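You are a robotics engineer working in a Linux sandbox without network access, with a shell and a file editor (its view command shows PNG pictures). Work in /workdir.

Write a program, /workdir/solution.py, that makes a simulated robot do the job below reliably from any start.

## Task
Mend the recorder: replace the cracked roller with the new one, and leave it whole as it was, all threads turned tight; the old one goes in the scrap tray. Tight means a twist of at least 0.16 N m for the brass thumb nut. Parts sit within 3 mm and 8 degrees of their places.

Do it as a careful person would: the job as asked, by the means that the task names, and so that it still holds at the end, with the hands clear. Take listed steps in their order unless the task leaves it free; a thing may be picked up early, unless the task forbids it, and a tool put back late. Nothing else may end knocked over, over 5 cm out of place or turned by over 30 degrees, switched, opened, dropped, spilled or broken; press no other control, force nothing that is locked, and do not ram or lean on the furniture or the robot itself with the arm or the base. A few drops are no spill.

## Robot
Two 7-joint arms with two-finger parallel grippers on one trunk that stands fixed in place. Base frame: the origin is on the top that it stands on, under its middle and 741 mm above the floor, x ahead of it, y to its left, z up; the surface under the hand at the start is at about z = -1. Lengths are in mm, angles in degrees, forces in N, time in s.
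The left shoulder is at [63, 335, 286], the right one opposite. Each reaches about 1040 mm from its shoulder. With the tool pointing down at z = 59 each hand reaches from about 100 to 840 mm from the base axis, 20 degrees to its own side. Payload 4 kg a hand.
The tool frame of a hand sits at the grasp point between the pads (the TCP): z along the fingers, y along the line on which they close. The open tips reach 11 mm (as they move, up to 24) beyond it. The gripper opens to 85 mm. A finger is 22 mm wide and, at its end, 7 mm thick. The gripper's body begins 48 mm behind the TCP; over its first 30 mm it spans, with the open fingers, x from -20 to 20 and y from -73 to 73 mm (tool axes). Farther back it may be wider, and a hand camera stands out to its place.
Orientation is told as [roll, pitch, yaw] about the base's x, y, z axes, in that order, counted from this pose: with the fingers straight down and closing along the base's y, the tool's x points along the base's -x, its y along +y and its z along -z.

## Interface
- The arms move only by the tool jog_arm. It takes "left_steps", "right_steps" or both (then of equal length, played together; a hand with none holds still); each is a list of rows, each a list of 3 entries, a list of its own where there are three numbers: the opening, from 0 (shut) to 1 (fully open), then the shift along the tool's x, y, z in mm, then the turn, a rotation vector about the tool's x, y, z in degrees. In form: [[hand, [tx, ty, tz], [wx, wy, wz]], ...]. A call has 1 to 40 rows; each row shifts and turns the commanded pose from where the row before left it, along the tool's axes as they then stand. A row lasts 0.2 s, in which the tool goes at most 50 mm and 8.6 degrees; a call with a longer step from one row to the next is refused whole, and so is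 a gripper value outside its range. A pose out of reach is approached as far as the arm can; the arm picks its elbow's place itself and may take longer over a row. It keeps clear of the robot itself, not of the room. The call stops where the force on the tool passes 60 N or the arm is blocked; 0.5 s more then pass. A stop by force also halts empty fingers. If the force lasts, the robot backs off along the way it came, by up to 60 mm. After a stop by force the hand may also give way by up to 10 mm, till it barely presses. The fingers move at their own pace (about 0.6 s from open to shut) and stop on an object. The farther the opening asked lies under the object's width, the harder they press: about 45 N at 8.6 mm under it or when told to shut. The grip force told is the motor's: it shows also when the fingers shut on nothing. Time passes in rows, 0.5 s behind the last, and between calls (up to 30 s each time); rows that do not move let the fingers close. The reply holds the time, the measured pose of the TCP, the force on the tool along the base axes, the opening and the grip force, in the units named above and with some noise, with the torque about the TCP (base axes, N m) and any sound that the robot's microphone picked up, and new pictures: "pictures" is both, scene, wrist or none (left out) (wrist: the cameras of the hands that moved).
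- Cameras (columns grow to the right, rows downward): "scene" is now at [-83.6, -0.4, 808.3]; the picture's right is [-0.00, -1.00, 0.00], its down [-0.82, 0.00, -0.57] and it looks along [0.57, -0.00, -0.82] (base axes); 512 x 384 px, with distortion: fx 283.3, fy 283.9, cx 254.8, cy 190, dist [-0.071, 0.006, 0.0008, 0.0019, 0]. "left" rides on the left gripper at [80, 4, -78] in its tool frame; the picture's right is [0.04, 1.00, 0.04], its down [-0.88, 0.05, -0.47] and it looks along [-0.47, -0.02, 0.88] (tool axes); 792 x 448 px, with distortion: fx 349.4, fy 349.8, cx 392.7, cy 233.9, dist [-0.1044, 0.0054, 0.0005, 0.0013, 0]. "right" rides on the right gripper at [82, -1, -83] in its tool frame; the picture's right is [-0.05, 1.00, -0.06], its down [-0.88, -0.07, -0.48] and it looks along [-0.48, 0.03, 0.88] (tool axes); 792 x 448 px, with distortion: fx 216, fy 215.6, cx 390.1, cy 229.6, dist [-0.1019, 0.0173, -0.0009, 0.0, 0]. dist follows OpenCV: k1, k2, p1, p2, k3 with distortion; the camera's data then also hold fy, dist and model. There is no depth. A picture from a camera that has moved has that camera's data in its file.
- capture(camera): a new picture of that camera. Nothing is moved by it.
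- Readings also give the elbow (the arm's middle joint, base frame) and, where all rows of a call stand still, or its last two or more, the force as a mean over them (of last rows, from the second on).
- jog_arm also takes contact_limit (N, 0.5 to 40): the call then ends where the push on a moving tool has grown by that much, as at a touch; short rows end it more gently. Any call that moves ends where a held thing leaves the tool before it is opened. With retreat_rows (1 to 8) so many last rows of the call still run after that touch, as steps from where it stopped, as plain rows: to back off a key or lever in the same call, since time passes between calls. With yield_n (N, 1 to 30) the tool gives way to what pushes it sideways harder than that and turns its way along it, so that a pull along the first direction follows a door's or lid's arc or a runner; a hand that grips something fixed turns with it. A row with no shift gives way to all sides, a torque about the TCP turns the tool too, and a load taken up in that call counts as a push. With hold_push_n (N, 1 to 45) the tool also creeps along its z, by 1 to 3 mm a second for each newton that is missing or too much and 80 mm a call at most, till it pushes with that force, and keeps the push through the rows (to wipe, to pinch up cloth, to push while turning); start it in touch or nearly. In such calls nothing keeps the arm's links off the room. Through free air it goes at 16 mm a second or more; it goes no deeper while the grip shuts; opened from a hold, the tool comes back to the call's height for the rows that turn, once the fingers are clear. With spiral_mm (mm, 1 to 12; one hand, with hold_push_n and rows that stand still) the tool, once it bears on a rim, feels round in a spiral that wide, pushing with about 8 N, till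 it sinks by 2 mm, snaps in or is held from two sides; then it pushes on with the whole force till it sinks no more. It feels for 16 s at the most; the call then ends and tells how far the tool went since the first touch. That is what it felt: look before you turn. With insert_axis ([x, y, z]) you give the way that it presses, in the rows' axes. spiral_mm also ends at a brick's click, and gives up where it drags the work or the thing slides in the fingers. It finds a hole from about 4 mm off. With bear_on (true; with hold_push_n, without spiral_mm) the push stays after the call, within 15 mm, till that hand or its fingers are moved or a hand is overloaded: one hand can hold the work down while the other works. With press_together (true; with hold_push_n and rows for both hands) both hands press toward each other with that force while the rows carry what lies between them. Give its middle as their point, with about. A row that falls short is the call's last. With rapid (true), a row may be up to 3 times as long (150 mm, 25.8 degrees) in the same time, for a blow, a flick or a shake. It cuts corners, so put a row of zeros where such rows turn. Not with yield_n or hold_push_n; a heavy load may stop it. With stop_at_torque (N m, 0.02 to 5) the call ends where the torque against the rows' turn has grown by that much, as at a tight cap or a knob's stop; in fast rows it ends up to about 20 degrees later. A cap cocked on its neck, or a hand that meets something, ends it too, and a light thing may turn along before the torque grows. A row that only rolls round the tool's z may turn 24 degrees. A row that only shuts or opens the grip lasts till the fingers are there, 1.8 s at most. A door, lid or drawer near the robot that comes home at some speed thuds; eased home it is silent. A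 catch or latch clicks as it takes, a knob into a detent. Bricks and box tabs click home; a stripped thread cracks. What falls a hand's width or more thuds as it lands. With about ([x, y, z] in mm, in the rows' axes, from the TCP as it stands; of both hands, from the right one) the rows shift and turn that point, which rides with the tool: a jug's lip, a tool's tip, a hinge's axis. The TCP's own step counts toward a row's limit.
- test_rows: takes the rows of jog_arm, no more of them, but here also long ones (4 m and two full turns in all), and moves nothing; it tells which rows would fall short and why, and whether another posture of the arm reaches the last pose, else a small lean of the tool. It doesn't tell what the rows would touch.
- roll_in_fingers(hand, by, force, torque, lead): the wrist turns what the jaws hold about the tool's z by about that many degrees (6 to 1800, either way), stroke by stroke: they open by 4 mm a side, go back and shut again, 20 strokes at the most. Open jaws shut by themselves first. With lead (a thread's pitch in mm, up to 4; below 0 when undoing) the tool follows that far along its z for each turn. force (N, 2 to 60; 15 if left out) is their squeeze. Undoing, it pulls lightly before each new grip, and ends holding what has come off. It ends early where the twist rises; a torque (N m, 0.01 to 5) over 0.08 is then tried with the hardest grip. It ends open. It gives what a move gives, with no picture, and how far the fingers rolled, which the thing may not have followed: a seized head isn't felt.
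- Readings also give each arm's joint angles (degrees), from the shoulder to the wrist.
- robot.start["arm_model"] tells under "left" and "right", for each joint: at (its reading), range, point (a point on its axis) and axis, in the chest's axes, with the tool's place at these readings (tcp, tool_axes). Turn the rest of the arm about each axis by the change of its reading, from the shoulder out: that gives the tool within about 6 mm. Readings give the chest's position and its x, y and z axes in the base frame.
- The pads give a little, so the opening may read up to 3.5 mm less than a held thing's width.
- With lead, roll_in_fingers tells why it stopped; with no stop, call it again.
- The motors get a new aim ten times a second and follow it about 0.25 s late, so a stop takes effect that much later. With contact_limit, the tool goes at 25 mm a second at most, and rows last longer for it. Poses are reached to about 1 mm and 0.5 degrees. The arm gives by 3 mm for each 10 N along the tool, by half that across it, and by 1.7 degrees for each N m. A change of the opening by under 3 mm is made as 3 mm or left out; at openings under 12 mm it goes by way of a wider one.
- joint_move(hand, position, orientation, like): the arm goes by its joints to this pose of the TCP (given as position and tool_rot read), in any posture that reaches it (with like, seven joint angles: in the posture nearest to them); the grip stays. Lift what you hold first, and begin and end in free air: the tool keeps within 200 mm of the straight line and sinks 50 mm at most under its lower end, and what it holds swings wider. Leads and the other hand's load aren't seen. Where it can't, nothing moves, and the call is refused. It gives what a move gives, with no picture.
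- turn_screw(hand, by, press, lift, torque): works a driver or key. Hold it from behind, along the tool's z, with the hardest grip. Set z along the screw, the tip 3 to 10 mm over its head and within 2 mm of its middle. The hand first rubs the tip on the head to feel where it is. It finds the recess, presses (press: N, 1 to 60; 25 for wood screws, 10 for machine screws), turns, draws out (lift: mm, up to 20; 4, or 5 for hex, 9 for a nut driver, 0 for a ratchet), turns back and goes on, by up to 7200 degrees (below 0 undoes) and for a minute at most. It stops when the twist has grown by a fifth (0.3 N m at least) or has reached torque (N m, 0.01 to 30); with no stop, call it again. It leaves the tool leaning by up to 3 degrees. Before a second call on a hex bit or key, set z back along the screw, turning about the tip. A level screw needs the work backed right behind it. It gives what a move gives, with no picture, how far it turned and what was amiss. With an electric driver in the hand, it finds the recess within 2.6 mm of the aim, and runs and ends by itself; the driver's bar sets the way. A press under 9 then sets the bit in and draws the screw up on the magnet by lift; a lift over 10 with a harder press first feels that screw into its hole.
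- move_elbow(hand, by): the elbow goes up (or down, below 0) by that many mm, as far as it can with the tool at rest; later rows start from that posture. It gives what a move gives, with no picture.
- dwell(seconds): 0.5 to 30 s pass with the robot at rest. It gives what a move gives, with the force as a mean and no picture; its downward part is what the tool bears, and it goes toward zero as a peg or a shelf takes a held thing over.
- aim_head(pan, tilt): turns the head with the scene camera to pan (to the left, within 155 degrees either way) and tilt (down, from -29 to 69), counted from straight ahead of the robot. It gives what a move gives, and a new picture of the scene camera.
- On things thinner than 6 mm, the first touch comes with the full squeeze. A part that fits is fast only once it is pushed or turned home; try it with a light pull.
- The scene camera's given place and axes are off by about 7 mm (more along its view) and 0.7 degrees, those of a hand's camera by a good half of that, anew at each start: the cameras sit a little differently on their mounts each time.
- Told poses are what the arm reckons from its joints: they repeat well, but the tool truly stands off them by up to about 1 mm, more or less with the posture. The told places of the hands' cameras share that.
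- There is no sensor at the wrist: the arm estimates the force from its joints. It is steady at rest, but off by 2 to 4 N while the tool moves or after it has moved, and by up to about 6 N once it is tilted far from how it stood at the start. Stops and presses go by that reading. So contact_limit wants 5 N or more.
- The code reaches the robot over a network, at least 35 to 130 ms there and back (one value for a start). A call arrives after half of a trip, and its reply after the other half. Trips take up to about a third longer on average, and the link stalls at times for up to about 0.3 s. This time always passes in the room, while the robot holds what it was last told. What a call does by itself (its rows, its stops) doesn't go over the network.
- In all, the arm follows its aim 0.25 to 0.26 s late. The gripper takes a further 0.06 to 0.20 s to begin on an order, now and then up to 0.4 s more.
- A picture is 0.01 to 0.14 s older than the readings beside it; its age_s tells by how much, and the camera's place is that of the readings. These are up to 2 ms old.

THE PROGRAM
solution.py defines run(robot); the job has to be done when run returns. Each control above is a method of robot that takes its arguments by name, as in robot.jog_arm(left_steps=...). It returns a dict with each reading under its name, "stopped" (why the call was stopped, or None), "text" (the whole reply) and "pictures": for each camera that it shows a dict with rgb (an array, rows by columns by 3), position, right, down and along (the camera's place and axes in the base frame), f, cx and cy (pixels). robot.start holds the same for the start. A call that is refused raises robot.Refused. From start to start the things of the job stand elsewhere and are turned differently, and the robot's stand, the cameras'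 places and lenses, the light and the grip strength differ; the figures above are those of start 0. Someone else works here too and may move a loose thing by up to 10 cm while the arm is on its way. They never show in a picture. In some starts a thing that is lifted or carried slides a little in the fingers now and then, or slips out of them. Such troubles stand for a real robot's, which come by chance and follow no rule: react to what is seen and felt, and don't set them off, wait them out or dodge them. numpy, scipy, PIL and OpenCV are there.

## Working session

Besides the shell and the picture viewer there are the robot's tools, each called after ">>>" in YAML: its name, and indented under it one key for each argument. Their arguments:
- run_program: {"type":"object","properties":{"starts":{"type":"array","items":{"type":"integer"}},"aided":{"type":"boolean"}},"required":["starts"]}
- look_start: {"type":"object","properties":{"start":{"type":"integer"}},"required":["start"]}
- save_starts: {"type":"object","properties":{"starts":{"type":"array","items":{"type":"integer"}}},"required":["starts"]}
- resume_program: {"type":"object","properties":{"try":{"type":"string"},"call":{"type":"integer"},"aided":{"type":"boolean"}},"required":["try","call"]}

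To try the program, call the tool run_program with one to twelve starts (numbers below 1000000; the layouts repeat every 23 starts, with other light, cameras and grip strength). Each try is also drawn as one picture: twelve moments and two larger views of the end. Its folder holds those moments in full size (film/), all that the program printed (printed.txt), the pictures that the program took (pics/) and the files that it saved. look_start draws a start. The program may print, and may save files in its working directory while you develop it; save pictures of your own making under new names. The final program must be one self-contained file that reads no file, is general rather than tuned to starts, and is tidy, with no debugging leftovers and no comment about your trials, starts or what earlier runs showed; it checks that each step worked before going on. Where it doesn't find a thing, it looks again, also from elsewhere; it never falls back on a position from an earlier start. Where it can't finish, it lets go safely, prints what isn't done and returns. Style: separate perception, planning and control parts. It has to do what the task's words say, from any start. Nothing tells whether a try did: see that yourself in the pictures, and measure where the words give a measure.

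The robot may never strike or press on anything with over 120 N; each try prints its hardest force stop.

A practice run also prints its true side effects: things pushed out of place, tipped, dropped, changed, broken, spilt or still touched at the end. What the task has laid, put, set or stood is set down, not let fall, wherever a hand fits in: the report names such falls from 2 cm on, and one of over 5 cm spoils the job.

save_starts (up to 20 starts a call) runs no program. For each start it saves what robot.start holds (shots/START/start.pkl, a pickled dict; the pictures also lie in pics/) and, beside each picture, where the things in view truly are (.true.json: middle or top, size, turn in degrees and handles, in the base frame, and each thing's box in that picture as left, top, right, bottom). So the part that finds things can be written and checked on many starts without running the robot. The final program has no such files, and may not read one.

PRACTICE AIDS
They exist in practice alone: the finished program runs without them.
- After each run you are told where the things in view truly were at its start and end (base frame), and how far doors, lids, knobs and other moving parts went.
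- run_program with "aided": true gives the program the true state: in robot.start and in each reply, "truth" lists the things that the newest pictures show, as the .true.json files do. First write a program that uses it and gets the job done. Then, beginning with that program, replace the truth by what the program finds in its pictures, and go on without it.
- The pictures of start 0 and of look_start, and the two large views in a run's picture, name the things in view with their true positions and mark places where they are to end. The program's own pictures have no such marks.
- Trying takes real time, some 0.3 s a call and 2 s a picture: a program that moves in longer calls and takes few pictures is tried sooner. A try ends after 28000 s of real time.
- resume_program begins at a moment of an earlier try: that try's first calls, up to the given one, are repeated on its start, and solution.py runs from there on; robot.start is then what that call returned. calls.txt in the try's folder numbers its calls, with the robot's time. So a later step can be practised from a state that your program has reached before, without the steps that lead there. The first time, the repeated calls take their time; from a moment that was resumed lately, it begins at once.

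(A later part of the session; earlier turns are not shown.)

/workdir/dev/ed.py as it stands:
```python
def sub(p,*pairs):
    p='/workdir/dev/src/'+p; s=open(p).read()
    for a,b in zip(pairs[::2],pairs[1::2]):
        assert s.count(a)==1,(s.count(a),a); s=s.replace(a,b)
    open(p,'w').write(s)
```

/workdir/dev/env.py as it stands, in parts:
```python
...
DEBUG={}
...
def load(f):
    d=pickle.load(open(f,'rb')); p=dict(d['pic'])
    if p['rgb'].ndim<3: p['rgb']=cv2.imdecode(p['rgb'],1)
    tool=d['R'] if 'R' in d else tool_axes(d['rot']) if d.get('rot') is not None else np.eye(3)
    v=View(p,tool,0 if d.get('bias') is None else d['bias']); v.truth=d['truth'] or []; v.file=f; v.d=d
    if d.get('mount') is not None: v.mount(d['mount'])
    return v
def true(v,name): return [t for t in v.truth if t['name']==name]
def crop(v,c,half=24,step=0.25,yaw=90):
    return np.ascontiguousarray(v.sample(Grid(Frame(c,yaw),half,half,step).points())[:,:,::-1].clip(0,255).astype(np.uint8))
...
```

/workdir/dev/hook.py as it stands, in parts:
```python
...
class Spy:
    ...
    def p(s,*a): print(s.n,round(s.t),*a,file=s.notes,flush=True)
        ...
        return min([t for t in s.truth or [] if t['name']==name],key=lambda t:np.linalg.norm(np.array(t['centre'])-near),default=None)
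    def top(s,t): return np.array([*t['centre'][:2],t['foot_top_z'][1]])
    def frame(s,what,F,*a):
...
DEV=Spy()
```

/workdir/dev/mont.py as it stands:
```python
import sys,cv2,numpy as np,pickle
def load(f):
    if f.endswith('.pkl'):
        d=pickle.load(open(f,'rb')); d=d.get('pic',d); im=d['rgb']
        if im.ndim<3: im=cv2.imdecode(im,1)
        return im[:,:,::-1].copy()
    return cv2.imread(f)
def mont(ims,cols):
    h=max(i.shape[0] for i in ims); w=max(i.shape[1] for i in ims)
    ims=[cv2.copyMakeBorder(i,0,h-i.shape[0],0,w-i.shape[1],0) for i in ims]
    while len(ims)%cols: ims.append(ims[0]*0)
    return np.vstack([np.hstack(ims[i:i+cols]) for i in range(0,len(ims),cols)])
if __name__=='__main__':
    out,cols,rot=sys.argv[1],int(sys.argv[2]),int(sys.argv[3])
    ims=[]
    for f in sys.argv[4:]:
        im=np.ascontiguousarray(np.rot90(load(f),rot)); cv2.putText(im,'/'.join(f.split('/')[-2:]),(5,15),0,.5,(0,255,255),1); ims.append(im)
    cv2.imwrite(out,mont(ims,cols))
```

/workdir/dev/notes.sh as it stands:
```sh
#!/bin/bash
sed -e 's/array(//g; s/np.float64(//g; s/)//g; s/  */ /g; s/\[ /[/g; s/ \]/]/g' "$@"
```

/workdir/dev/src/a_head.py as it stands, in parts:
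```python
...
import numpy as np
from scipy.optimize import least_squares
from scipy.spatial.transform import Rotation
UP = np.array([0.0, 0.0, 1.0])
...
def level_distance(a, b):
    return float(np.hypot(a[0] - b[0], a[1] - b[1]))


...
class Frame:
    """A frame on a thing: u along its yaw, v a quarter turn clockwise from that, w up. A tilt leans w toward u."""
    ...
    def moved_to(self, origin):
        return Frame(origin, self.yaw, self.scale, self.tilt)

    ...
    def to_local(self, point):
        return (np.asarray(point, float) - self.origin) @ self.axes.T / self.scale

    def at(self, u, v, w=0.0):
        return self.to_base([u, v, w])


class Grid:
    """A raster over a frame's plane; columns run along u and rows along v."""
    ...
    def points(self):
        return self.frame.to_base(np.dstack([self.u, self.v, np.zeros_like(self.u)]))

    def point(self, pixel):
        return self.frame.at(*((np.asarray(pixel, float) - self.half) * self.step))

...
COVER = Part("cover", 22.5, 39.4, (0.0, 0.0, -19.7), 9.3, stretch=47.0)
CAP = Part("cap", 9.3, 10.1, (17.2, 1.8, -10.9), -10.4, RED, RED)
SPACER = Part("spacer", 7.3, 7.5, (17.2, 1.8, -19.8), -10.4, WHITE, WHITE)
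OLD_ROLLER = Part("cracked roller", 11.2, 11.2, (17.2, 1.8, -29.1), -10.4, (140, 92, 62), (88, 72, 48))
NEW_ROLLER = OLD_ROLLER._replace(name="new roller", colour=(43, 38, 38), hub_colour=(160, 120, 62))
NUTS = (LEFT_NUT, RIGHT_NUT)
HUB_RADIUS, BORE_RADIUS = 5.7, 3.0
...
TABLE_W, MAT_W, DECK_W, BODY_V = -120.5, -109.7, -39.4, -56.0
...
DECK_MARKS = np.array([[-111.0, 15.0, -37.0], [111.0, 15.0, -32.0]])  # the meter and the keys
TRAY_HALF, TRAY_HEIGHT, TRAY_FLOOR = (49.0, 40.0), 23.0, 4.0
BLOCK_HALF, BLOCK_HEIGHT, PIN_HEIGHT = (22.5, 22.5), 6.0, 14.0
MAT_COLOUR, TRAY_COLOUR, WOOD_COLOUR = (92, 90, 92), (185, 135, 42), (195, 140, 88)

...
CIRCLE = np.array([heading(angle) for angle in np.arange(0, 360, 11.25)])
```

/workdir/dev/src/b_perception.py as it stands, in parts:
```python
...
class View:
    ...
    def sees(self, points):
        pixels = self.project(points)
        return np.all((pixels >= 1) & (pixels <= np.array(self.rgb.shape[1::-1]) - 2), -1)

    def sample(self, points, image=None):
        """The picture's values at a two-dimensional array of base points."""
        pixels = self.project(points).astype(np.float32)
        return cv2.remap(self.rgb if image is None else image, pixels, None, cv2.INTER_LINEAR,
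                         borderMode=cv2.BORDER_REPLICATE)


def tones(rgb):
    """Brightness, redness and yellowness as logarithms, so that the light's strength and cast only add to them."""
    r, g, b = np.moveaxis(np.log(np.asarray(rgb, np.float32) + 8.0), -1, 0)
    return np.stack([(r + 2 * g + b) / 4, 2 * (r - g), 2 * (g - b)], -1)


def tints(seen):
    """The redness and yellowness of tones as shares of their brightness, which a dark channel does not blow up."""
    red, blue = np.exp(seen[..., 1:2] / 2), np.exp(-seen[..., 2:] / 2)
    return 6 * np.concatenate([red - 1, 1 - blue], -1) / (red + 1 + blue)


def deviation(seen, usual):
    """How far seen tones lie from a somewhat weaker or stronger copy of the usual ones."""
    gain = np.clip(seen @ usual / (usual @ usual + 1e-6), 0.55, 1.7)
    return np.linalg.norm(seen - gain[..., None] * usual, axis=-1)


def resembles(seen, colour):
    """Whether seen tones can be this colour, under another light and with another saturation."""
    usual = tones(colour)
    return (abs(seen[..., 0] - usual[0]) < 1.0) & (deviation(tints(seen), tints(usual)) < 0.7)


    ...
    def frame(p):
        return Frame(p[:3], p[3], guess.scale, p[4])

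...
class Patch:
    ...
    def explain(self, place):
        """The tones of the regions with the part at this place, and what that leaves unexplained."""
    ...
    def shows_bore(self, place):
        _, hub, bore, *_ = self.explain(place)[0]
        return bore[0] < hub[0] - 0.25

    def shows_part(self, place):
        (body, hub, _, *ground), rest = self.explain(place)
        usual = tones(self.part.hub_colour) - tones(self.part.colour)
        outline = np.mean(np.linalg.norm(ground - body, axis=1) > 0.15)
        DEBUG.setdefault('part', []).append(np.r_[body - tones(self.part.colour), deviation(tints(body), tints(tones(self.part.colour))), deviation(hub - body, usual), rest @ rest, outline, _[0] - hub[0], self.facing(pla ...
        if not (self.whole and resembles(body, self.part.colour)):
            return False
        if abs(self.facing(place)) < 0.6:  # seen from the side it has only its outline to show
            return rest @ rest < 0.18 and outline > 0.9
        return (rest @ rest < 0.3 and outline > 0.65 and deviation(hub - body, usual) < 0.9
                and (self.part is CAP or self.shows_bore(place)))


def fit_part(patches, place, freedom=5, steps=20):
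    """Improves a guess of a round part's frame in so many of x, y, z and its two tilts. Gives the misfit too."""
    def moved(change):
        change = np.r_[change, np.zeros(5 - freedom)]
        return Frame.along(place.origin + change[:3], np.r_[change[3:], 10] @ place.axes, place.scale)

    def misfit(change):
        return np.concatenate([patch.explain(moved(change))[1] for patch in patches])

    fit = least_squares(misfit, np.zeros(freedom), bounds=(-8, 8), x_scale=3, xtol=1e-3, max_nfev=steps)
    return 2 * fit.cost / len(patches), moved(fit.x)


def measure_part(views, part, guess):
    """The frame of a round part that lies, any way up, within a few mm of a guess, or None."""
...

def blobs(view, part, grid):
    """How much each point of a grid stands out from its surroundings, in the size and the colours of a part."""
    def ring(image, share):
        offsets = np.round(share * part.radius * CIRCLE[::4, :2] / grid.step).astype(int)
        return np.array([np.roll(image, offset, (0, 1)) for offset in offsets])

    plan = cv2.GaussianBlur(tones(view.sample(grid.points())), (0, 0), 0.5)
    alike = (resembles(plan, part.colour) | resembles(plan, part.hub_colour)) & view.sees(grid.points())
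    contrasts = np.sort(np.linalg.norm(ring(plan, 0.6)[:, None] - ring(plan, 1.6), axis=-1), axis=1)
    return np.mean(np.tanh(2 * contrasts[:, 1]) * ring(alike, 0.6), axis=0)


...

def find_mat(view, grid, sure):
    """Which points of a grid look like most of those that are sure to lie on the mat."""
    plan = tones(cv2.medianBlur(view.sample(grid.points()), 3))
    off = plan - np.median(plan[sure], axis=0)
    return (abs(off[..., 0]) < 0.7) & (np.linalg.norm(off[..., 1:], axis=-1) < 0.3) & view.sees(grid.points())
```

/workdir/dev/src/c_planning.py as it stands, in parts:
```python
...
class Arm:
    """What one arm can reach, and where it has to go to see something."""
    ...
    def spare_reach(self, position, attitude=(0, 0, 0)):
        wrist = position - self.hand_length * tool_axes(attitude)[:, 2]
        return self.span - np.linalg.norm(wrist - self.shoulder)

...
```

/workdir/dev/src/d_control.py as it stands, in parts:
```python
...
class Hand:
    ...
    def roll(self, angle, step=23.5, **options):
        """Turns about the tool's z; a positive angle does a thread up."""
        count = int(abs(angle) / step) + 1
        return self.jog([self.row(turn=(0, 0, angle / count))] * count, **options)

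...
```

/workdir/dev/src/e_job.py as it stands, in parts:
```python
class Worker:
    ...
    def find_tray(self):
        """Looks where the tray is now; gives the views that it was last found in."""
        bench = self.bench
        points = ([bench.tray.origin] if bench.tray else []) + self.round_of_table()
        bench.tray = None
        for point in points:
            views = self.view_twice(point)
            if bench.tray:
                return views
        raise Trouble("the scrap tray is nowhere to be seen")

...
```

```bash
cd /workdir && dev/notes.sh runs/032_start15/notes.txt | cut -c1-170; echo; dev/notes.sh runs/032_start13/notes.txt | cut -c1-170 | sed -n '/== 7/,$p' | head -40
```

```text
2 0 == 0 get_bearings
31 51 recorder [516.85 -6.47 123.5] 86.47 1.03 ([517., -5., 124.], 87.0 [0.56 3.65 3.35 -0.13 -0.18 0.02] 9
55 80 right [517.7 -4.49 123.5] 86.56 1.029 ([517., -5., 124.], 87.0 [-5.66 -1.27 5.61 -0.58 -0.21 -0.21] 8
57 84 slabs ([434.53, -218.56], 174.0 ([435.0, -219.0, 22.0], 174.0 [-225. 17.]
57 84 == 1 find_supplies
65 92 search new roller ([-74., 9., -21.], 32 ('true', [-112.3 , 7.73, 84.75], 0 7
65 92 == 2 unscrew left nut
78 114 picked left nut l w 22.7 [-0.29 -0. 20.72] 0 ([0.4 , -0.65, -0.12], 0
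131 236 off after 9
137 245 set down left nut [198.26 -53.07] [0. -0. 252.] True [0.29 -0.34 -0.38]
141 254 == 3 unscrew right nut
149 265 picked right nut l w 22.7 [0.56 0. 20.01] 0 ([0.97, -0.2 , -0.12], 0
196 383 off after 9
202 395 set down right nut [210.16 -99.69] [0. -0. 132.] True [-0.2 1.18 -0.38]
206 403 == 4 take_off cover
215 418 picked cover l w 46.4 [0.51 0. 18.38] 0 ([-0.6 , -0.26, -0.78], 0
222 431 set down cover [221.57 20.75] [0. -0. 86.] True [0.6 -0.88 0.08]
224 434 == 5 pull_off cap
257 484 ! pull_off>bear heard: pop
257 484 pull left [-1.38 0.2 -5.] 4.430752606592648
263 492 pulled cap l w 19.2 [-4.55 0. 20.83] -42 ([-0.48, 0.3 , -1.], 1
265 497 ! pull_off>set_elbow left hand out of reach, approached as far as the arm can: row 1
270 506 set down cap [244.93 -53.21] [0. 42. 126.] True [-0.05 -0.65 1.92]
274 517 == 6 take_off spacer
285 532 picked spacer l w 15.2 [-0.45 -0. 23.28] 0 ([0.64, -0.13, -0.88], 0
292 544 set down spacer [256.66 -95.96] [0. 0. 124.] True [0.48 -1.22 -0.1]
294 546 == 7 scrap cracked roller
317 580 picked cracked roller l w 23.2 [0.11 -0. 20.66] 0 ([1.06, -1.26, -0.46], 1
324 594 set down cracked roller [-211.66 -65.66] [0. 0. 109.] True [0.28 -0.45 -0.38]
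332 606 in tray cracked roller ([-212., -64., -101.], 0 ('true', [0.84, -0.79, -1.23], 0 1
332 606 == 8 fit new roller
345 630 close new roller None ('true', [-75., 119., -103.], 0 8
345 630 0.58 [513.48 -122.62 91.11] 97 [1.27 -0.11 0.55 0.52 0.95 0.18 0.94 -0.12 -0.12] [3.02 -0.16 0.54 0.52 0.52 0.17 1. -0.2 -0.17]
345 630 SETBACK Setback('it is not where it was' persist>fit>put_on>fetch>pick_up>inspect
358 661 slabs ([420.68, -219.24], 78.0 ([435.0, -219.0, 22.0], 174.0 [-223.16 17.97]
358 661 search new roller None ('true', [-74., 119., -103.], 0 8
362 669 search new roller None ('true', [-74., 119., -103.], 0 8
364 677 slabs ([436.35, -219.88], 174.0 ([435.0, -219.0, 22.0], 174.0 [-224.31 19.16]
366 679 search new roller None ('true', [-74., 119., -103.], 0 8
370 688 search new roller None ('true', [-74., 119., -103.], 0 8
377 704 search new roller ([-76., 120., -105.], 0 ('true', [0.53, -1.78, -1.53], 0 3
385 718 close new roller ([-76., 120., -105.], 0 ('true', [0.35, -1.72, -1.8], 0 1
393 728 picked new roller r w 22.7 [-0.43 0. 20.48] 0 ([0.33, -1.56, -0.68], 0
400 737 over the post new roller r w 22.7 [-0.43 0. 20.48] 0 ([0.86, -1.18, -0.27], 0
402 741 put on new roller True [0.65 0.17 24.48]
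403 747 ! fit>put_on the right tool went since the first touch: [-0.3, -0.6, -24.4]
403 747 ! fit>put_on stopped in row 5 (right hand: it sank and bears again, or is held from two sides
405 749 spiral new roller True [0.45 -0.43 0.08]
419 772 felt new roller True 0.4 ([0.58, 1.12, 0.46], 0
419 772 == 9 fit spacer
428 782 close spacer ([256., -95., -106.], 0 ('true', [0.41, -0.75, -1.07], 0 1
434 788 picked spacer l w 15.2 [0.01 0. 22.98] 0 ([-0.6 , -0.55, -0.58], 0
441 797 over the post spacer l w 15.2 [0.01 0. 22.98] 0 ([1. , -0.78, -0.88], 1
443 802 put on spacer True [0.04 -0.22 -0.1]
459 829 felt spacer True 0.4 ([0.59, 1.24, 0.89], 0
459 829 == 10 press_on cap
468 838 close cap ([243., -52., -104.], 0 ('true', [0.86, -0.39, 0.37], 0 1
476 847 picked cap l w 19.2 [0.55 0. 21.44] 0 ([-1.07, -0.97, -0.24], 0
483 856 over the post cap l w 19.2 [0.55 0. 21.44] 0 ([0.19, -1.08, -0.14], 0
485 860 put on cap True [0.17 0.01 0.38]
491 866 ! press_on>bear heard: snap
508 892 felt cap True 0.4 ([0.34, 0.26, 0.72], 0
508 892 == 11 fit cover
517 902 close cover ([221., 21., -90.], -1 ('true', [0.53, -0.89, 0.25], 0
524 911 picked cover l w 46.4 [-0.39 0. 18.26] 0 ([-1.06, -0.15, -0.16], 0
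530 920 over the post cover l w 46.4 [-0.39 0. 18.26] 0 ([-0.56, -0.21, -0.66], 0
532 930 put on cover True [0.85 0.24 -0.08]
547 956 felt cover True 0.5 ([0.41, 0.7 , 0.78], 0
547 956 == 12 screw_on left nut
556 966 close left nut ([198., -53., -103.], 0 ('true', [0.14, -0.52, 0.66], 0 1
562 973 picked left nut l w 22.4 [0.07 -0. 20.07] 0 ([-0.43, -0.18, -0.27], 0
568 982 over the post left nut l w 22.4 [0.07 -0. 20.07] 0 ([1.02, -0.96, -0.77], 0
570 986 put on left nut True [-0.14 0.01 0.25]
589 1035 follow ([0.5 , -0.03, 0.], -0.0
596 1043 picked left nut l w 22.7 [-0.13 -0. 20.88] 0 ([0.09, -1.12, -0.28], 0
645 1143 torques [0.22 0.24 0.35 0.26 0.12 0.11 0.3 0.22 0.24 0.22 0.2 0.26 0.26 0.38]
660 1156 torques [0.04 0.12 0.14 0.04 0.08 -0.06 0.04 0.17 0.1 0.09 -0.15 -0.08 0. -0.1]
660 1156 twist 0 3.5 0.211
680 1180 torques [0.13 0.17 0.24 0.23 0.41 0.5 0.66 0.84 0.74 0.55 0.73 0.57 0.4 0.47]
695 1192 torques [0.14 0.32 0.16 0.11 0.09 -0.1 -0.05 0.04 0.09 -0.01 -0.13 -0.11 -0.02 0.06]
695 1192 twist 1 7.0 0.432
710 1216 felt left nut True 0.5 ([-0.34, 0.87, 0.12], 0
710 1216 == 13 screw_on right nut
719 1224 close right nut ([211., -100., -103.], 0 ('true', [0.58, -0.64, 0.28], 0 1
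725 1233 pick failed False 17.6 [0.38 0.11 -0.24]
727 1235 SETBACK Setback('the fingers did not get hold of it' persist>screw_on>start_thread>put_on>fetch>pick_up>take_hold
738 1251 search right nut ([211., -12., -102.], 0 ('true', [0.65, -0.89, 1.42], 0 1
744 1259 close right nut ([211., -12., -103.], 0 ('true', [0.14, -1.32, 0.47], 0 1
752 1268 picked right nut l w 23.2 [-0.25 -0. 20.57] 0 ([-0.34, -1.37, -0.27], 0
758 1276 over the post right nut l w 22.7 [-0.25 -0. 20.57] 0 ([1.14, -0.81, 3.63], 0
760 1280 put on right nut True [-0.11 -0.16 3.95]
761 1284 ! screw_on>start_thread>put_on the left tool went since the first touch: [-0.4, 0.1, -0.2]
761 1284 ! screw_on>start_thread>put_on stopped in row 5 (left hand: it sank and bears again, or is held from two sides
763 1287 spiral right nut True [-0.51 -0.06 3.75]
792 1347 picked right nut l w 23.2 [0.18 -0. 20.48] 0 ([0.62, -0.6 , -0.29], 0
846 1450 torques [0.28 0.26 0.16 0.33 0.44 0.4 0.28 0.33 0.26 0.31 0.33 0.45 0.31 0.27]
861 1462 torques [0. 0.07 -0.03 0.1 0.05 0.23 -0.04 -0.2 0.07 0.11 0.22 0.05 0.1 0.04]
861 1462 twist 0 3.5 0.26
881 1486 torques [0.45 0.41 0.48 0.35 0.38 0.29 0.26 0.34 0.19 0.08 0.22 0.38 0.48 0.48]
896 1499 torques [0.09 0.09 0.09 0.11 0.23 0.01 0.05 0.06 0.07 0.12 -0.14 0.05 0.07 0.12]
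896 1499 twist 1 7.0 0.269
915 1523 torques [0.32 0.28 0.15 0.34 0.43 0.5 0.96 0.75 0.99 1.07 1.17 1.15 1.2 0.9]
930 1535 torques [0. 0.02 0.13 -0.02 0.16 0.2 0.3 0.15 0.11 0.09 0.26 0.17 0.15 0.08]
930 1535 twist 2 12.0 0.601
944 1559 felt right nut True 0.3 ([0.81, 0.87, 0.12], 0
944 1559 == 14 free_hands

339 658 == 7 scrap cracked roller
347 672 slabs ([606. , -253.96], 156.0 ([606.0, -256.0, 19.0], 158.0 [-253.65 -5.29]
349 674 slabs ([606. , -253.96], 156.0 ([606.0, -256.0, 19.0], 158.0 [-243.79 -4.27]
359 688 picked cracked roller r w 21.8 [0.56 0. 20.95] 0 ([-0.21, 0.65, -0.35], 1
366 702 set down cracked roller [-338.66 28.39] [0. -0. 218.] True [0.11 0.51 -0.1]
372 710 slabs None ([607.0, -256.0, 19.0], 158.0 [-305.99 12.83]
374 713 slabs None ([607.0, -256.0, 19.0], 158.0 [-243.62 -3.94]
401 752 slabs ([608.56, -253.6], 156.0 ([607.0, -256.0, 19.0], 158.0 [-242.79 -2.75]
403 754 in tray cracked roller ([-337., 29., -100.], 0 ('true', [0.81, 1.35, -0.19], 0 1
403 754 == 8 fit new roller
407 763 follow ([-0.4 , 0.33, 0.], 0.07
413 771 close new roller None ('true', [-238., 58., -104.], 0 8
413 771 0.72 [556.53 198.47 97.33] 87 [1.06 -0.08 -0.03 0.03 0.84 0.22 1. 0.21 -0.29] [0.73 -0.11 -0.08 0.08 0.82 0.27 0.67 -0.15 -0.57]
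413 771 SETBACK Setback('it is not where it was' persist>fit>put_on>fetch>pick_up>inspect
423 793 search new roller None ('true', [-238., 57., -104.], 0 8
427 804 search new roller None ('true', [-238., 57., -104.], 0 8
431 814 search new roller None ('true', [-238., 57., -104.], 0 8
435 824 search new roller None ('true', [-238., 57., -104.], 0 8
439 835 search new roller ([275., -8., -76.], 90 ('true', [-103.28, 500.5 , 26.86], 0 8
445 847 close new roller None ('true', [-238., 57., -104.], 0 8
445 847 0.84 [477.65 316.98 11.69] 36 [0.32 0.57 1.58 1.27 1.15 0.15 1. -0.29 0.58] [0.01 0.44 1.43 1.15 1.72 0.21 1. -0.72 0.41]
445 847 SETBACK Setback('it is not where it was' persist>fit>put_on>fetch>pick_up>inspect
454 867 search new roller ([144., 27., -77.], 72 ('true', [-58.68, 372.96, 26.66], 0 8
460 879 close new roller None ('true', [-237., 57., -104.], 0 8
460 879 0.5 [533.87 211.18 37.79] 93 [1.29 -0.51 -0.21 0.46 1.03 0.14 1. -0.17 0.01] [1.33 -0.54 -0.24 0.49 0.97 0.2 1. 0.13 0.02]
460 879 SETBACK Setback('it is not where it was' persist>fit>put_on>fetch>pick_up>inspect
470 902 search new roller None ('true', [-238., 57., -104.], 0 8
474 911 search new roller None ('true', [-238., 57., -104.], 0 8
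478 922 search new roller None ('true', [-238., 57., -104.], 0 8
482 932 search new roller None ('true', [-238., 57., -104.], 0 8
486 943 search new roller ([353., -224., -104.], 87 ('true', [-321.65, 560.62, -0.61], 0 8
492 958 close new roller None ('true', [-238., 57., -104.], 0 8
492 958 0.74 [348.78 366.39 9.43] 105 [-0.1 0.2 0.4 0.36 0.34 0.12 1. -0.13 0.1] [1.62 0.06 0.11 0.11 0.57 0.15 1. -0.18 0.38]
492 958 SETBACK Setback('it is not where it was' persist>fit>put_on>fetch>pick_up>inspect
497 979 ! locate>search>view_twice>survey>travel>move left hand out of reach, approached as far as the arm can: row 10 (row 10: joint 4 at its end (1 is at the shoulder; 
497 979 SETBACK Setback('the left hand fell short of its goal (out of reach' persist>locate>search>view_twice>survey>travel>move
502 991 ! locate>search>view_twice>survey>travel>move left hand out of reach, approached as far as the arm can: row 10 (row 10: joint 4 at its end (1 is at the shoulder; 
502 991 SETBACK Setback('the left hand fell short of its goal (out of reach' persist>locate>search>view_twice>survey>travel>move
507 1004 ! locate>search>view_twice>survey>travel>move left hand out of reach, approached as far as the arm can: row 10 (row 10: joint 4 at its end (1 is at the shoulder;
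507 1004 SETBACK Setback('the left hand fell short of its goal (out of reach' persist>locate>search>view_twice>survey>travel>move
```

```bash
cd /workdir && cat > tmp/w4.py <<'EOF'
exec(open('/workdir/dev/env.py').read())
import re
P={p.name:p for p in (*NUTS,CAP,SPACER,OLD_ROLLER,NEW_ROLLER,COVER)}
def pairs(pat,kinds='search'):
    jobs=[]
    for d in sorted(glob.glob(pat)):
        fs=sorted(glob.glob(d+'/v*.pkl'))
        for l in open(d+'/notes.txt'):
            m=re.match(r'(\d+) \d+ ('+kinds+') ('+'|'.join(P)+')',l)
            if m:
                i=[k for k,f in enumerate(fs) if int(f.split('/v')[1][:4])==int(m[1])][0]; jobs.append((fs[i-1:i+1],m[3],m[2]))
    return jobs
if __name__=='__main__':
  ims=[]
  for fs,n,_ in pairs('runs/032*'):
    vs=[load(f) for f in fs]; part=P[n]; DEV.truth=vs[1].truth; t=DEV.true(part,vs[1].position); c=np.array(t['centre'])
    if level_distance(c,(vs[0].position+vs[1].position)/2)>190: continue
    g=Grid(Frame(c,90,1.02),25,25,part.radius/3); sc=np.min([blobs(v,part,g) for v in vs],0)[5:-5,5:-5].max()
    pl=measure_part(vs,part,Frame(c,0,1.02)); print(fs[0],round(sc,2),pl and pl.origin-c,*DEBUG['parts'])
    ims+=[crop(v,c,40,.5) for v in vs]
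  cv2.imwrite('tmp/m.png',mont(ims,8))
EOF
python tmp/w4.py; dev/notes.sh runs/032_start13/notes.txt | cut -c1-170 | sed -n '1,/== 2/p'; python dev/mont.py tmp/m2.png 2 0 runs/032_start13/v037[24]_*.pkl;  python dev/mont.py tmp/m.png 1 0 tmp/m.png tmp/m2.png
```

```text
runs/032_start13/v0084_right.pkl 0.84 None [ 0.19  0.22  0.06  0.1   0.91  0.11  1.   -2.05  0.96] [ 0.26  0.21  0.06  0.1   0.84  0.1   1.   -2.15  0.93]
runs/032_start13/v0088_right.pkl 0.71 None [-0.27  0.17 -0.02  0.04  0.33  0.09  1.   -1.28  0.95] [ 0.06  0.09 -0.11  0.1   0.47  0.16  1.    0.21  0.88]
runs/032_start15/v0356_right.pkl 0.73 None [ 0.48 -0.13  0.41  0.39  1.17  0.1   1.   -2.13  0.95] [ 0.49 -0.09  0.4   0.38  1.85  0.09  1.   -2.46  0.88]
runs/032_start15/v0360_right.pkl 0.75 None [ 0.5  -0.09  0.41  0.39  1.83  0.1   1.   -2.29  0.9 ] [ 0.39 -0.13  0.32  0.3   1.5   0.09  1.   -2.54  0.78]
runs/032_start15/v0364_right.pkl 0.73 None [ 0.42 -0.12  0.4   0.38  1.21  0.11  1.   -2.13  0.94] [ 0.43 -0.1   0.45  0.42  1.34  0.11  1.   -2.21  0.99]
runs/032_start15/v0375_left.pkl 0.82 [ 0.55 -1.76 -1.46] [ 0.61 -0.21  0.13  0.17  0.35  0.09  1.   -1.42  0.94] [ 0.35 -0.22  0.02  0.13  0.26  0.06  1.   -1.11  0.85]
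runs/032_start15/v0736_left.pkl 0.0 None [-0.37 -0.71 -2.22  1.03  0.07  0.06  0.56  0.    0.73] [ 0.16 -0.07 -0.88  0.11  0.3   0.1   1.   -1.43  0.6 ]
2 0 == 0 get_bearings
31 54 recorder [552.04 78.59 116.4] 94.53 0.988 ([552., 78., 117.], 94.0 [1.86 -2.38 -5.66 -0.05 -0.65 -0.02] 9
52 83 right [551.82 78.04 116.4] 94.37 0.987 ([552., 78., 117.], 94.0 [0.42 2.51 2.45 -0.24 0.11 0.34] 7
54 87 slabs None ([606.0, -256.0, 19.0], 158.0 [-244.5 -4.]
54 87 == 1 find_supplies
66 104 slabs None ([606.0, -256.0, 19.0], 158.0 [-95.82 -54.64]
80 122 slabs ([607.15, -252.5], 156.0 ([606.0, -256.0, 19.0], 158.0 [-95.82 -54.64]
82 124 slabs ([607.15, -252.5], 156.0 ([606.0, -256.0, 19.0], 158.0 [-245.23 -4.36]
86 128 search new roller None ('true', [-239., 57., -104.], 0 8
90 137 search new roller None ('true', [-239., 57., -104.], 0 8
94 151 slabs ([607.15, -252.5], 156.0 ([606.0, -256.0, 19.0], 158.0 [78.18 -54.64]
96 153 search new roller None ('true', [-239., 57., -104.], 0 8
100 164 search new roller None ('true', [-239., 57., -104.], 0 8
104 174 search new roller ([78., 8., -20.], 77 ('true', [-73.12, 308.52, 82.24], 0 8
104 174 == 2 unscrew left nut
```

View /workdir/tmp/m.png

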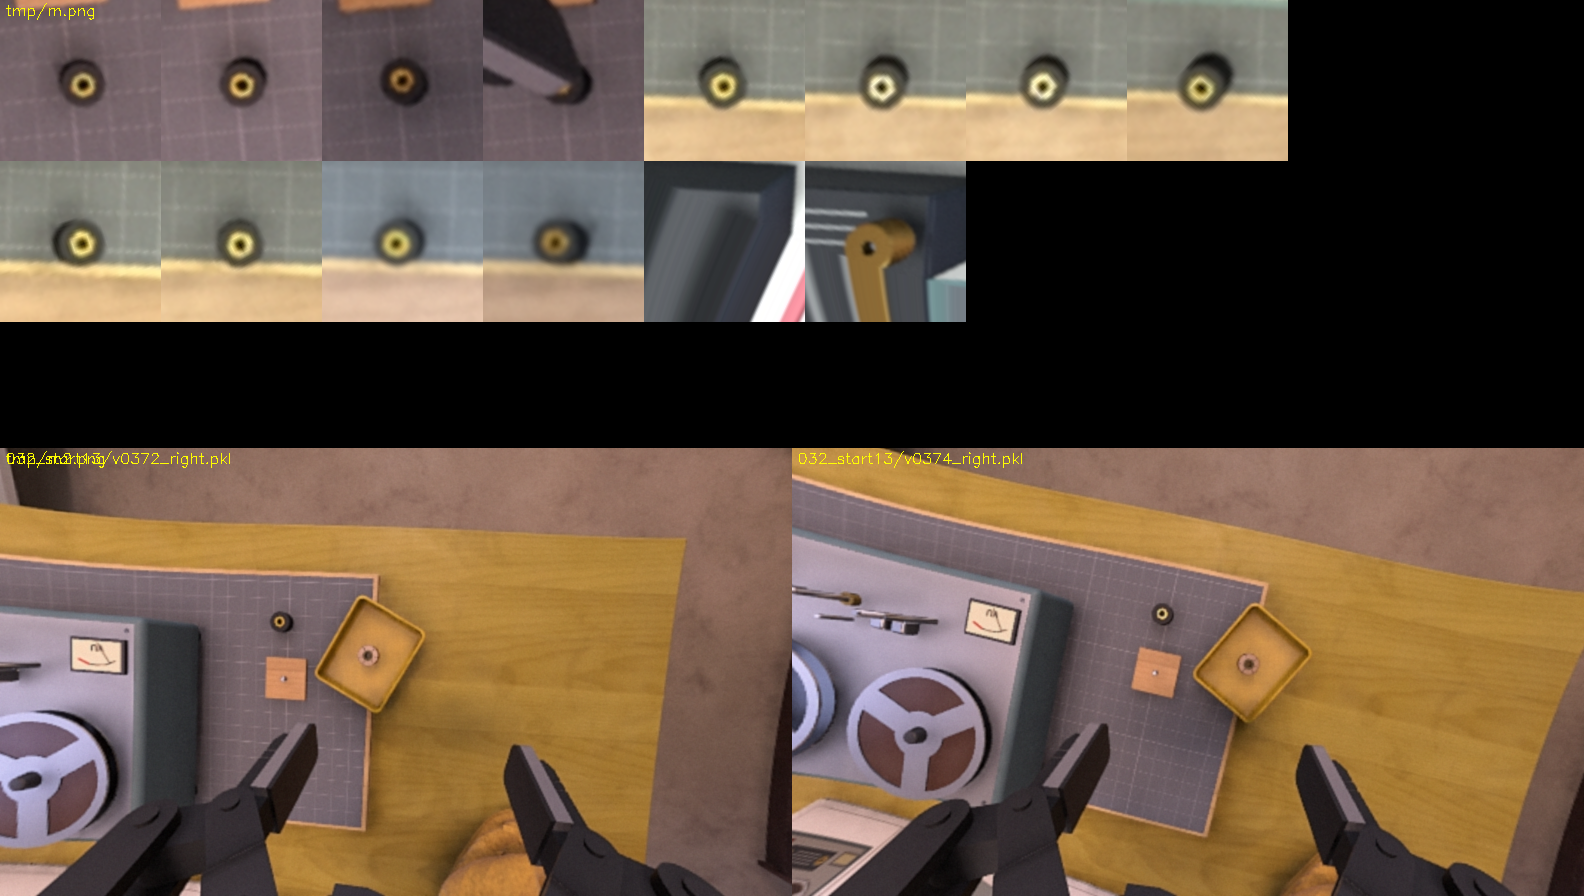

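```bash
cd /workdir && python - <<'EOF'
exec(open('dev/ed.py').read())
p='dev/src/b_perception.py'; s=open(p).read()
a=s.index('    def shows_part('); b=s.index('def fit_part(')
s=s[:a]+'''    def shows_part(self, place):
        (body, hub, _, *ground), rest = self.explain(place)
        usual, facing = tones(self.part.hub_colour) - tones(self.part.colour), abs(self.facing(place))
        outline = np.mean(np.linalg.norm(ground - body, axis=1) > 0.15)
        hub_fits = (hub - body)[0] > 0.6 * usual[0] - 0.4 and deviation(hub - body, usual) < 0.9 + np.linalg.norm(usual)
        DEBUG.setdefault('part', []).append(np.r_[(body - tones(self.part.colour))[0], deviation(tints(body), tints(tones(self.part.colour))), (hub - body)[0], deviation(hub - body, usual), rest @ rest, outline, _[0] - hub[0], self.facing(place)])  #DEV
        if not (self.whole and resembles(body, self.part.colour) and (hub_fits or facing < 0.3)):
            return False
        if facing < 0.6:  # seen from the side, it has little but its outline to show
            return rest @ rest < 0.18 and outline > 0.9
        return rest @ rest < 0.3 and outline > 0.65 and (self.part is CAP or self.shows_bore(place))


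'''+s[b:]
a=s.index('def blobs('); b=s.index('def find_mat(')
s=s[:a]+'''def likeness(view, part, grid):
    """How much every other point of a grid stands out in the size and the colours of a part, and has its bore."""
    def ring(image, radius, every=2):
        offsets = np.round(radius * CIRCLE[::4, :2] / grid.step).astype(int)
        return np.array([np.roll(image, offset, (0, 1))[::every, ::every] for offset in offsets])

    plan = tones(view.sample(grid.points()))
    alike = ring(resembles(plan, part.colour) | resembles(plan, part.hub_colour), 0.65 * part.radius)
    contrasts = np.linalg.norm(ring(plan, 0.65 * part.radius)[:, None] - ring(plan, 1.6 * part.radius), axis=-1)
    outstanding = np.tanh(2 * np.sort(contrasts, axis=1)[:, 1])
    bore = ring(plan[..., 0], (BORE_RADIUS + HUB_RADIUS) / 2, 1).min(0) - plan[..., 0]
    bored = np.tanh(3 * np.maximum(cv2.dilate(bore, None)[::2, ::2], 0))
    return np.mean(outstanding * alike, axis=0) * (1 + bored) * view.sees(grid.points()[::2, ::2])


def find_parts(views, part, levels, possible):
    """The frames of what may be a round part, the likeliest first.

    levels are Grids at the heights that its top may have; possible tells where its middle can be."""
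    middles = np.array([grid.points()[::2, ::2] for grid in levels]) - part.height / 2 * UP
    scores = np.min([[likeness(view, part, grid) for grid in levels] for view in views], axis=0) * possible(middles)
    DEBUG['tried'] = []  #DEV
    for _ in range(8):
        peak = np.unravel_index(scores.argmax(), scores.shape)
        if scores[peak] < 0.2:
            break
        place = measure_part(views, part, Frame(middles[peak], scale=levels[0].frame.scale))
        DEBUG['tried'].append((scores[peak], middles[peak], DEBUG['place'], DEBUG['parts'], bool(place)))  #DEV
        if place and possible(place.origin):
            yield place
        scores[np.linalg.norm((middles - middles[peak]) * [1, 1, 0.3], axis=-1) < part.radius] = 0


def find_oblong(views, around, radius, half, colour):
    """The frame of a plain oblong thing within a radius of a frame's origin and at its height, or None."""
    def outlined(view, grid):
        plan, size = tones(view.sample(grid.points())), np.round(np.array(half[::-1]) / grid.step).astype(int)
        sides = []
        for axis in (0, 1):
            edges = maximum_filter1d(np.tanh(5 * np.linalg.norm(np.gradient(plan, axis=axis), axis=-1)), 3, axis)
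            lines = uniform_filter1d(edges, 2 * size[1 - axis] - 3, 1 - axis)
            sides += [np.roll(lines, side * size[axis], axis) - uniform_filter(edges, size) for side in (-1, 1)]
        seen = minimum_filter(view.sees(grid.points()), 2 * size + 3, mode="constant")
        return np.min(sides, axis=0) * resembles(uniform_filter(plan, (*size, 1)), colour) * seen

    best, found = 0.3, None
    for yaw in range(0, 180, 4):
        grid = Grid(Frame(around.origin, yaw, around.scale), *np.add(half, radius), 2)
        _, score, _, pixel = cv2.minMaxLoc(np.min([outlined(view, grid) for view in views], axis=0))
        if score > best:
            best, found = score, grid.frame.moved_to(grid.point(pixel))
    DEBUG['score'] = best  #DEV
    return found


'''+s[b:]
open(p,'w').write(s)
sub('a_head.py',"from scipy.optimize","from scipy.ndimage import maximum_filter1d, minimum_filter, uniform_filter, uniform_filter1d\nfrom scipy.optimize",
"MAT_COLOUR, TRAY_COLOUR, WOOD_COLOUR = (92, 90, 92), ","TRAY_COLOUR, WOOD_COLOUR = ")
EOF
cat > tmp/w5.py <<'EOF'
exec(open('/workdir/dev/env.py').read())
from multiprocessing import Pool
exec(open('dev/src/b_perception.py').read().replace('best, found = 0.3','best, found = 0.05'))
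def work(f):
    d=pickle.load(open(f,'rb'))
    if 'survey' not in d['where']: return
    v=load(f); F=Frame(*d['state']['recorder']); mz=F.at(0,0,MAT_W)[2]
    c=v.position+v.axes[2]*(mz-v.position[2])/v.axes[2,2]; t=true(v,'scrap tray'); t0=time.time()
    fr=find_oblong([v],Frame(c+TRAY_HEIGHT*UP),170,TRAY_HALF,TRAY_COLOUR); s=DEBUG['score']
    bl=find_oblong([v],F.moved_to(c+BLOCK_HEIGHT*UP),130,BLOCK_HALF,WOOD_COLOUR); sb=DEBUG['score']
    return f,level_distance(t[0]['centre'],c) if t else 999,level_distance(t[0]['centre'],fr.origin) if t and fr else 999,s,bl and F.to_local(bl.origin)[:2],sb,time.time()-t0,t and (t[0]['size'],t[0]['foot_top_z'][1]-mz),crop(v,fr.origin,70,1,fr.yaw) if fr else None
with Pool(2) as p: R=[r for r in p.map(work,sorted(glob.glob('runs/03[01]*/v00*.pkl')+glob.glob('runs/032*/v*.pkl'))) if r]
print(len(R),np.mean([r[6] for r in R]))
print('true',np.sort([r[3] for r in R if r[2]<12])); print('err',np.sort([r[2] for r in R if r[2]<12])[::4]); print('false',np.sort([r[3] for r in R if r[2]>=12])[-15:])
print([(r[0][9:],round(r[1]),round(r[2]),round(r[3],2)) for r in R if r[1]<130 and r[2]>=12])
ok=lambda r:r[4] is not None and level_distance(r[4],(-230,0))<70
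print('block true',np.sort([r[5] for r in R if ok(r)]),'false',np.sort([r[5] for r in R if not ok(r)])[-10:])
print([r[7] for r in R if r[7]][::8])
EOF
OMP_NUM_THREADS=1 OPENBLAS_NUM_THREADS=1 python tmp/w5.py
```

```text
152 1.0335509259449809
true [0.25 0.26 0.26 0.31 0.49 0.49 0.51 0.54 0.55 0.57 0.59 0.59 0.6  0.61 0.61 0.61 0.62 0.63 0.64 0.65 0.66 0.67 0.67 0.69 0.72 0.72 0.73 0.73 0.74 0.74 0.76 0.77 0.78 0.78 0.78 0.78 0.79 0.79 0.79
 0.79 0.79 0.79 0.8  0.8  0.8  0.8  0.8  0.8  0.81 0.81 0.81 0.81 0.81 0.82 0.83 0.83 0.83 0.83 0.83 0.84 0.84 0.84 0.85 0.85 0.86 0.86 0.86 0.87 0.88 0.88 0.88]
err [0.09 0.94 1.26 1.76 2.15 2.3  2.77 3.09 3.45 3.59 3.97 4.2  4.45 4.93 5.31 5.84 6.91 8.31]
false [0.45 0.45 0.45 0.45 0.45 0.46 0.46 0.46 0.47 0.47 0.48 0.49 0.51 0.51 0.51]
[]
block true [0.34 0.43 0.43 0.56 0.57 0.57 0.57 0.57 0.57 0.57 0.58 0.58 0.59 0.59 0.59 0.6  0.6  0.6  0.6  0.61 0.61 0.61 0.61 0.61 0.62 0.62 0.62 0.62 0.62 0.63 0.63 0.63 0.63 0.63 0.63 0.63 0.63 0.63 0.63
 0.64 0.64 0.64 0.64 0.64 0.64 0.64 0.65 0.65 0.65 0.65 0.65 0.65 0.65 0.65 0.65 0.66 0.66 0.66 0.66 0.67 0.67 0.67 0.67 0.67 0.67 0.67 0.67 0.68] false [0.39 0.39 0.39 0.39 0.4  0.4  0.4  0.4  0.41 0.42]
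[([93.0, 80.0, 21.0], np.float64(21.00117590007666)), ([98.0, 81.0, 21.0], np.float64(20.398371749042482)), ([95.0, 82.0, 21.0], np.float64(21.207584561650805)), ([107.0, 82.0, 21.0], np.float64(21.0993325000112)), ([99.0, 78.0, 23.0], np.float64(23.390448093291496)), ([97.0, 82.0, 22.0], np.float64(21.91444414777378)), ([102.0, 86.0, 22.0], np.float64(22.07820375350397)), ([101.0, 75.0, 21.0], np.float64(21.052447559484904)), ([99.0, 80.0, 21.0], np.float64(20.988464990434167)), ([99.0, 80.0, 21.0], np.float64(20.988464990434167)), ([99.0, 80.0, 21.0], np.float64(20.988464990434167)), ([99.0, 80.0, 21.0], np.float64(20.988464990434167)), ([99.0, 80.0, 21.0], np.float64(20.988464990434167)), ([99.0, 80.0, 21.0], np.float64(20.988464990434167)), ([95.0, 82.0, 21.0], np.float64(21.4434683843468)), ([95.0, 82.0, 21.0], np.float64(21.4434683843468)), ([95.0, 82.0, 21.0], np.float64(21.4434683843468))]
```

```bash
cd /workdir && python - <<'EOF'
exec(open('dev/ed.py').read())
sub('b_perception.py','''            edges = maximum_filter1d(np.tanh(5 * np.linalg.norm(np.gradient(plan, axis=axis), axis=-1)), 3, axis)
            lines = uniform_filter1d(edges, 2 * size[1 - axis] - 3, 1 - axis)
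            sides += [np.roll(lines, side * size[axis], axis) - uniform_filter(edges, size) for side in (-1, 1)]
''','''            edges = np.tanh(5 * uniform_filter1d(np.maximum(slopes[axis] - 2 * slopes[1 - axis], 0), 3, axis))
            lines = uniform_filter1d(edges, 2 * size[1 - axis] - 5, 1 - axis)
            pairs.append(np.max([np.minimum(np.roll(lines, gap, axis), np.roll(lines, -gap, axis))
                                 for gap in size[axis] + np.arange(-2, 3)], axis=0))
''','''        sides = []
''','''        slopes, pairs = np.linalg.norm(np.gradient(plan, axis=(0, 1)), axis=-1), []
''',"np.min(sides, axis=0) * resembles","np.min(pairs, axis=0) * resembles")
sub('a_head.py',"maximum_filter1d, ","","(49.0, 40.0), 23.0","(49.0, 40.0), 22.0")
EOF
cat >> tmp/w5.py <<'EOF'
cv2.imwrite('tmp/m.png',mont([r[8] for r in sorted([r for r in R if r[2]>=12],key=lambda r:-r[3])[:10]+sorted([r for r in R if r[2]<12],key=lambda r:r[3])[:10]],10))
EOF
OMP_NUM_THREADS=1 OPENBLAS_NUM_THREADS=1 python tmp/w5.py | head -n -1
```

```text
152 0.8816273949648205
true [0.16 0.16 0.47 0.65 0.65 0.73 0.75 0.76 0.77 0.79 0.79 0.79 0.8  0.81 0.81 0.82 0.82 0.82 0.82 0.82 0.82 0.83 0.83 0.83 0.83 0.83 0.83 0.84 0.85 0.85 0.86 0.86 0.86 0.86 0.86 0.86 0.87 0.87 0.87
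 0.89 0.9  0.9  0.91 0.91 0.91 0.91 0.91 0.91 0.91 0.92 0.92 0.93 0.94 0.94 0.94 0.94 0.94 0.94 0.94 0.94 0.94 0.94 0.95 0.95 0.95 0.95 0.95 0.95 0.96]
err [0.09 0.9  1.4  1.71 1.78 2.42 2.61 3.   3.16 3.6  3.9  4.34 4.58 4.92 5.45 6.61 7.78 9.51]
false [0.36 0.36 0.36 0.37 0.37 0.37 0.38 0.38 0.38 0.38 0.4  0.44 0.44 0.46 0.52]
[]
block true [0.1  0.1  0.38 0.58 0.59 0.59 0.6  0.68 0.68 0.71 0.71 0.72 0.73 0.74 0.75 0.75 0.75 0.75 0.75 0.76 0.76 0.76 0.76 0.76 0.76 0.76 0.77 0.77 0.77 0.77 0.78 0.78 0.78 0.78 0.79 0.79 0.79 0.79 0.79
 0.79 0.8  0.8  0.8  0.8  0.8  0.8  0.8  0.8  0.8  0.8  0.8  0.8  0.81 0.81 0.81 0.81 0.81 0.81 0.82 0.82 0.82 0.82 0.83 0.83 0.83 0.83 0.86 0.87 0.87] false [0.62 0.64 0.64 0.66 0.67 0.69 0.69 0.71 0.72 0.8 ]
```

View /workdir/tmp/m.png

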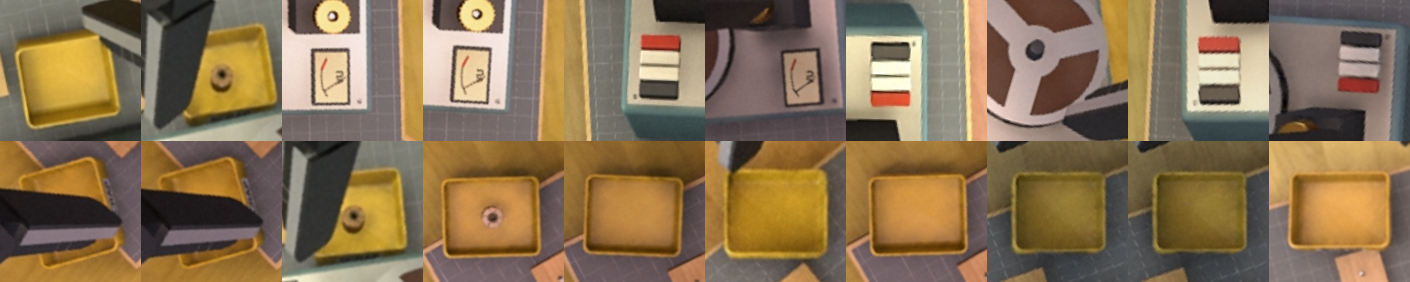

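```bash
cd /workdir && grep -E '^(49[5-7]|502) ' runs/032_start13/trace.txt | cut -c1-260; cat > tmp/w6.py <<'EOF'
exec(open('/workdir/dev/env.py').read())
import re
S=pickle.load(open('shots/0/start.pkl','rb'))
arms=[Arm(S['arm_model'][s],np.array(S['chest position']),np.array([81,0,-80.])) for s in ('left','right')]
print(arms[0].span,arms[0].hand_length,S['arm_model']['left']['range'])
out=[]
for l in open('runs/032_start13/trace.txt'):
    m=re.match(r'(\d+) \S+ (\S+) ([lr]) (\[.*?\]) (\[.*?\]) .* q (\[.*?\])',l)
    if m:
        a=arms[m[3]=='r']; out.append((round(a.span-a.spare_reach(np.array(eval(m[4])),eval(m[5]))),m[1],m[2][-30:],m[4],m[6]))
for o in sorted(out)[:8]: print(o)
EOF
python tmp/w6.py
```

```text
495 974.5 check_recorder>view_deck>look_from>travel>move l [534.5, 66.2, 181.2] [-0.2, 0.0, -165.2] F [0.9, 2.4, 0.6] T -0.08 w 31.6 0.0 q [19, 39, -18, 76, 12, 67, -53] ez 614 
496 974.5 check_recorder>view_deck>look_from>look capture {'camera': 'left'}
497 979.3 locate>search>view_twice>survey>travel>move l [290.4, 340.5, 193.1] [0.2, 18.8, -174.0] F [0.5, 0.9, -0.1] T -0.25 w 31.6 0.0 q [-40, -17, -28, 145, -19, 32, 21] ez 688 ['left hand out of reach, approached as far as the arm can: row 10 (row 10: joint
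502 990.8 locate>search>view_twice>survey>travel>move l [293.4, 334.9, 191.7] [0.2, 18.5, -173.5] F [1.0, 2.0, 0.4] T -0.26 w 31.6 0.0 q [-15, -14, -12, 145, -4, 30, -1] ez 694 ['left hand out of reach, approached as far as the arm can: row 10 (row 10: joint 4
720.1535616462675 309.50027463638867 [[-175.0, 175.0], [-126.0, 126.0], [-175.0, 175.0], [2.0, 145.0], [-175.0, 175.0], [-117.0, 117.0], [-175.0, 175.0]]
(236, '507', '>view_twice>survey>travel>move', '[285.3, 345.8, 195.6]', '[-91, 36, -127, 145, 53, 56, -75]')
(238, '497', '>view_twice>survey>travel>move', '[290.4, 340.5, 193.1]', '[-40, -17, -28, 145, -19, 32, 21]')
(239, '512', '>view_twice>survey>travel>move', '[293.8, 332.1, 191.5]', '[-23, -14, -19, 145, -7, 30, 2]')
(240, '502', '>view_twice>survey>travel>move', '[293.4, 334.9, 191.7]', '[-15, -14, -12, 145, -4, 30, -1]')
(258, '489', '>inspect>look_from>travel>move', '[295.4, 344.1, 89.8]', '[-20, 17, -19, 141, 14, 23, -89]')
(261, '317', 'pull_off>park>set_down>let_go', '[431.2, 286.4, 56.6]', '[15, 58, 60, 142, -98, 89, 172]')
(262, '312', '_off>park>set_down>travel>move', '[431.6, 285.9, 63.3]', '[-2, 44, 33, 142, -100, 64, 175]')
(262, '313', 'pull_off>park>set_down>feel_to', '[431.3, 286.3, 37.5]', '[12, 60, 56, 142, -101, 88, 175]')
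```

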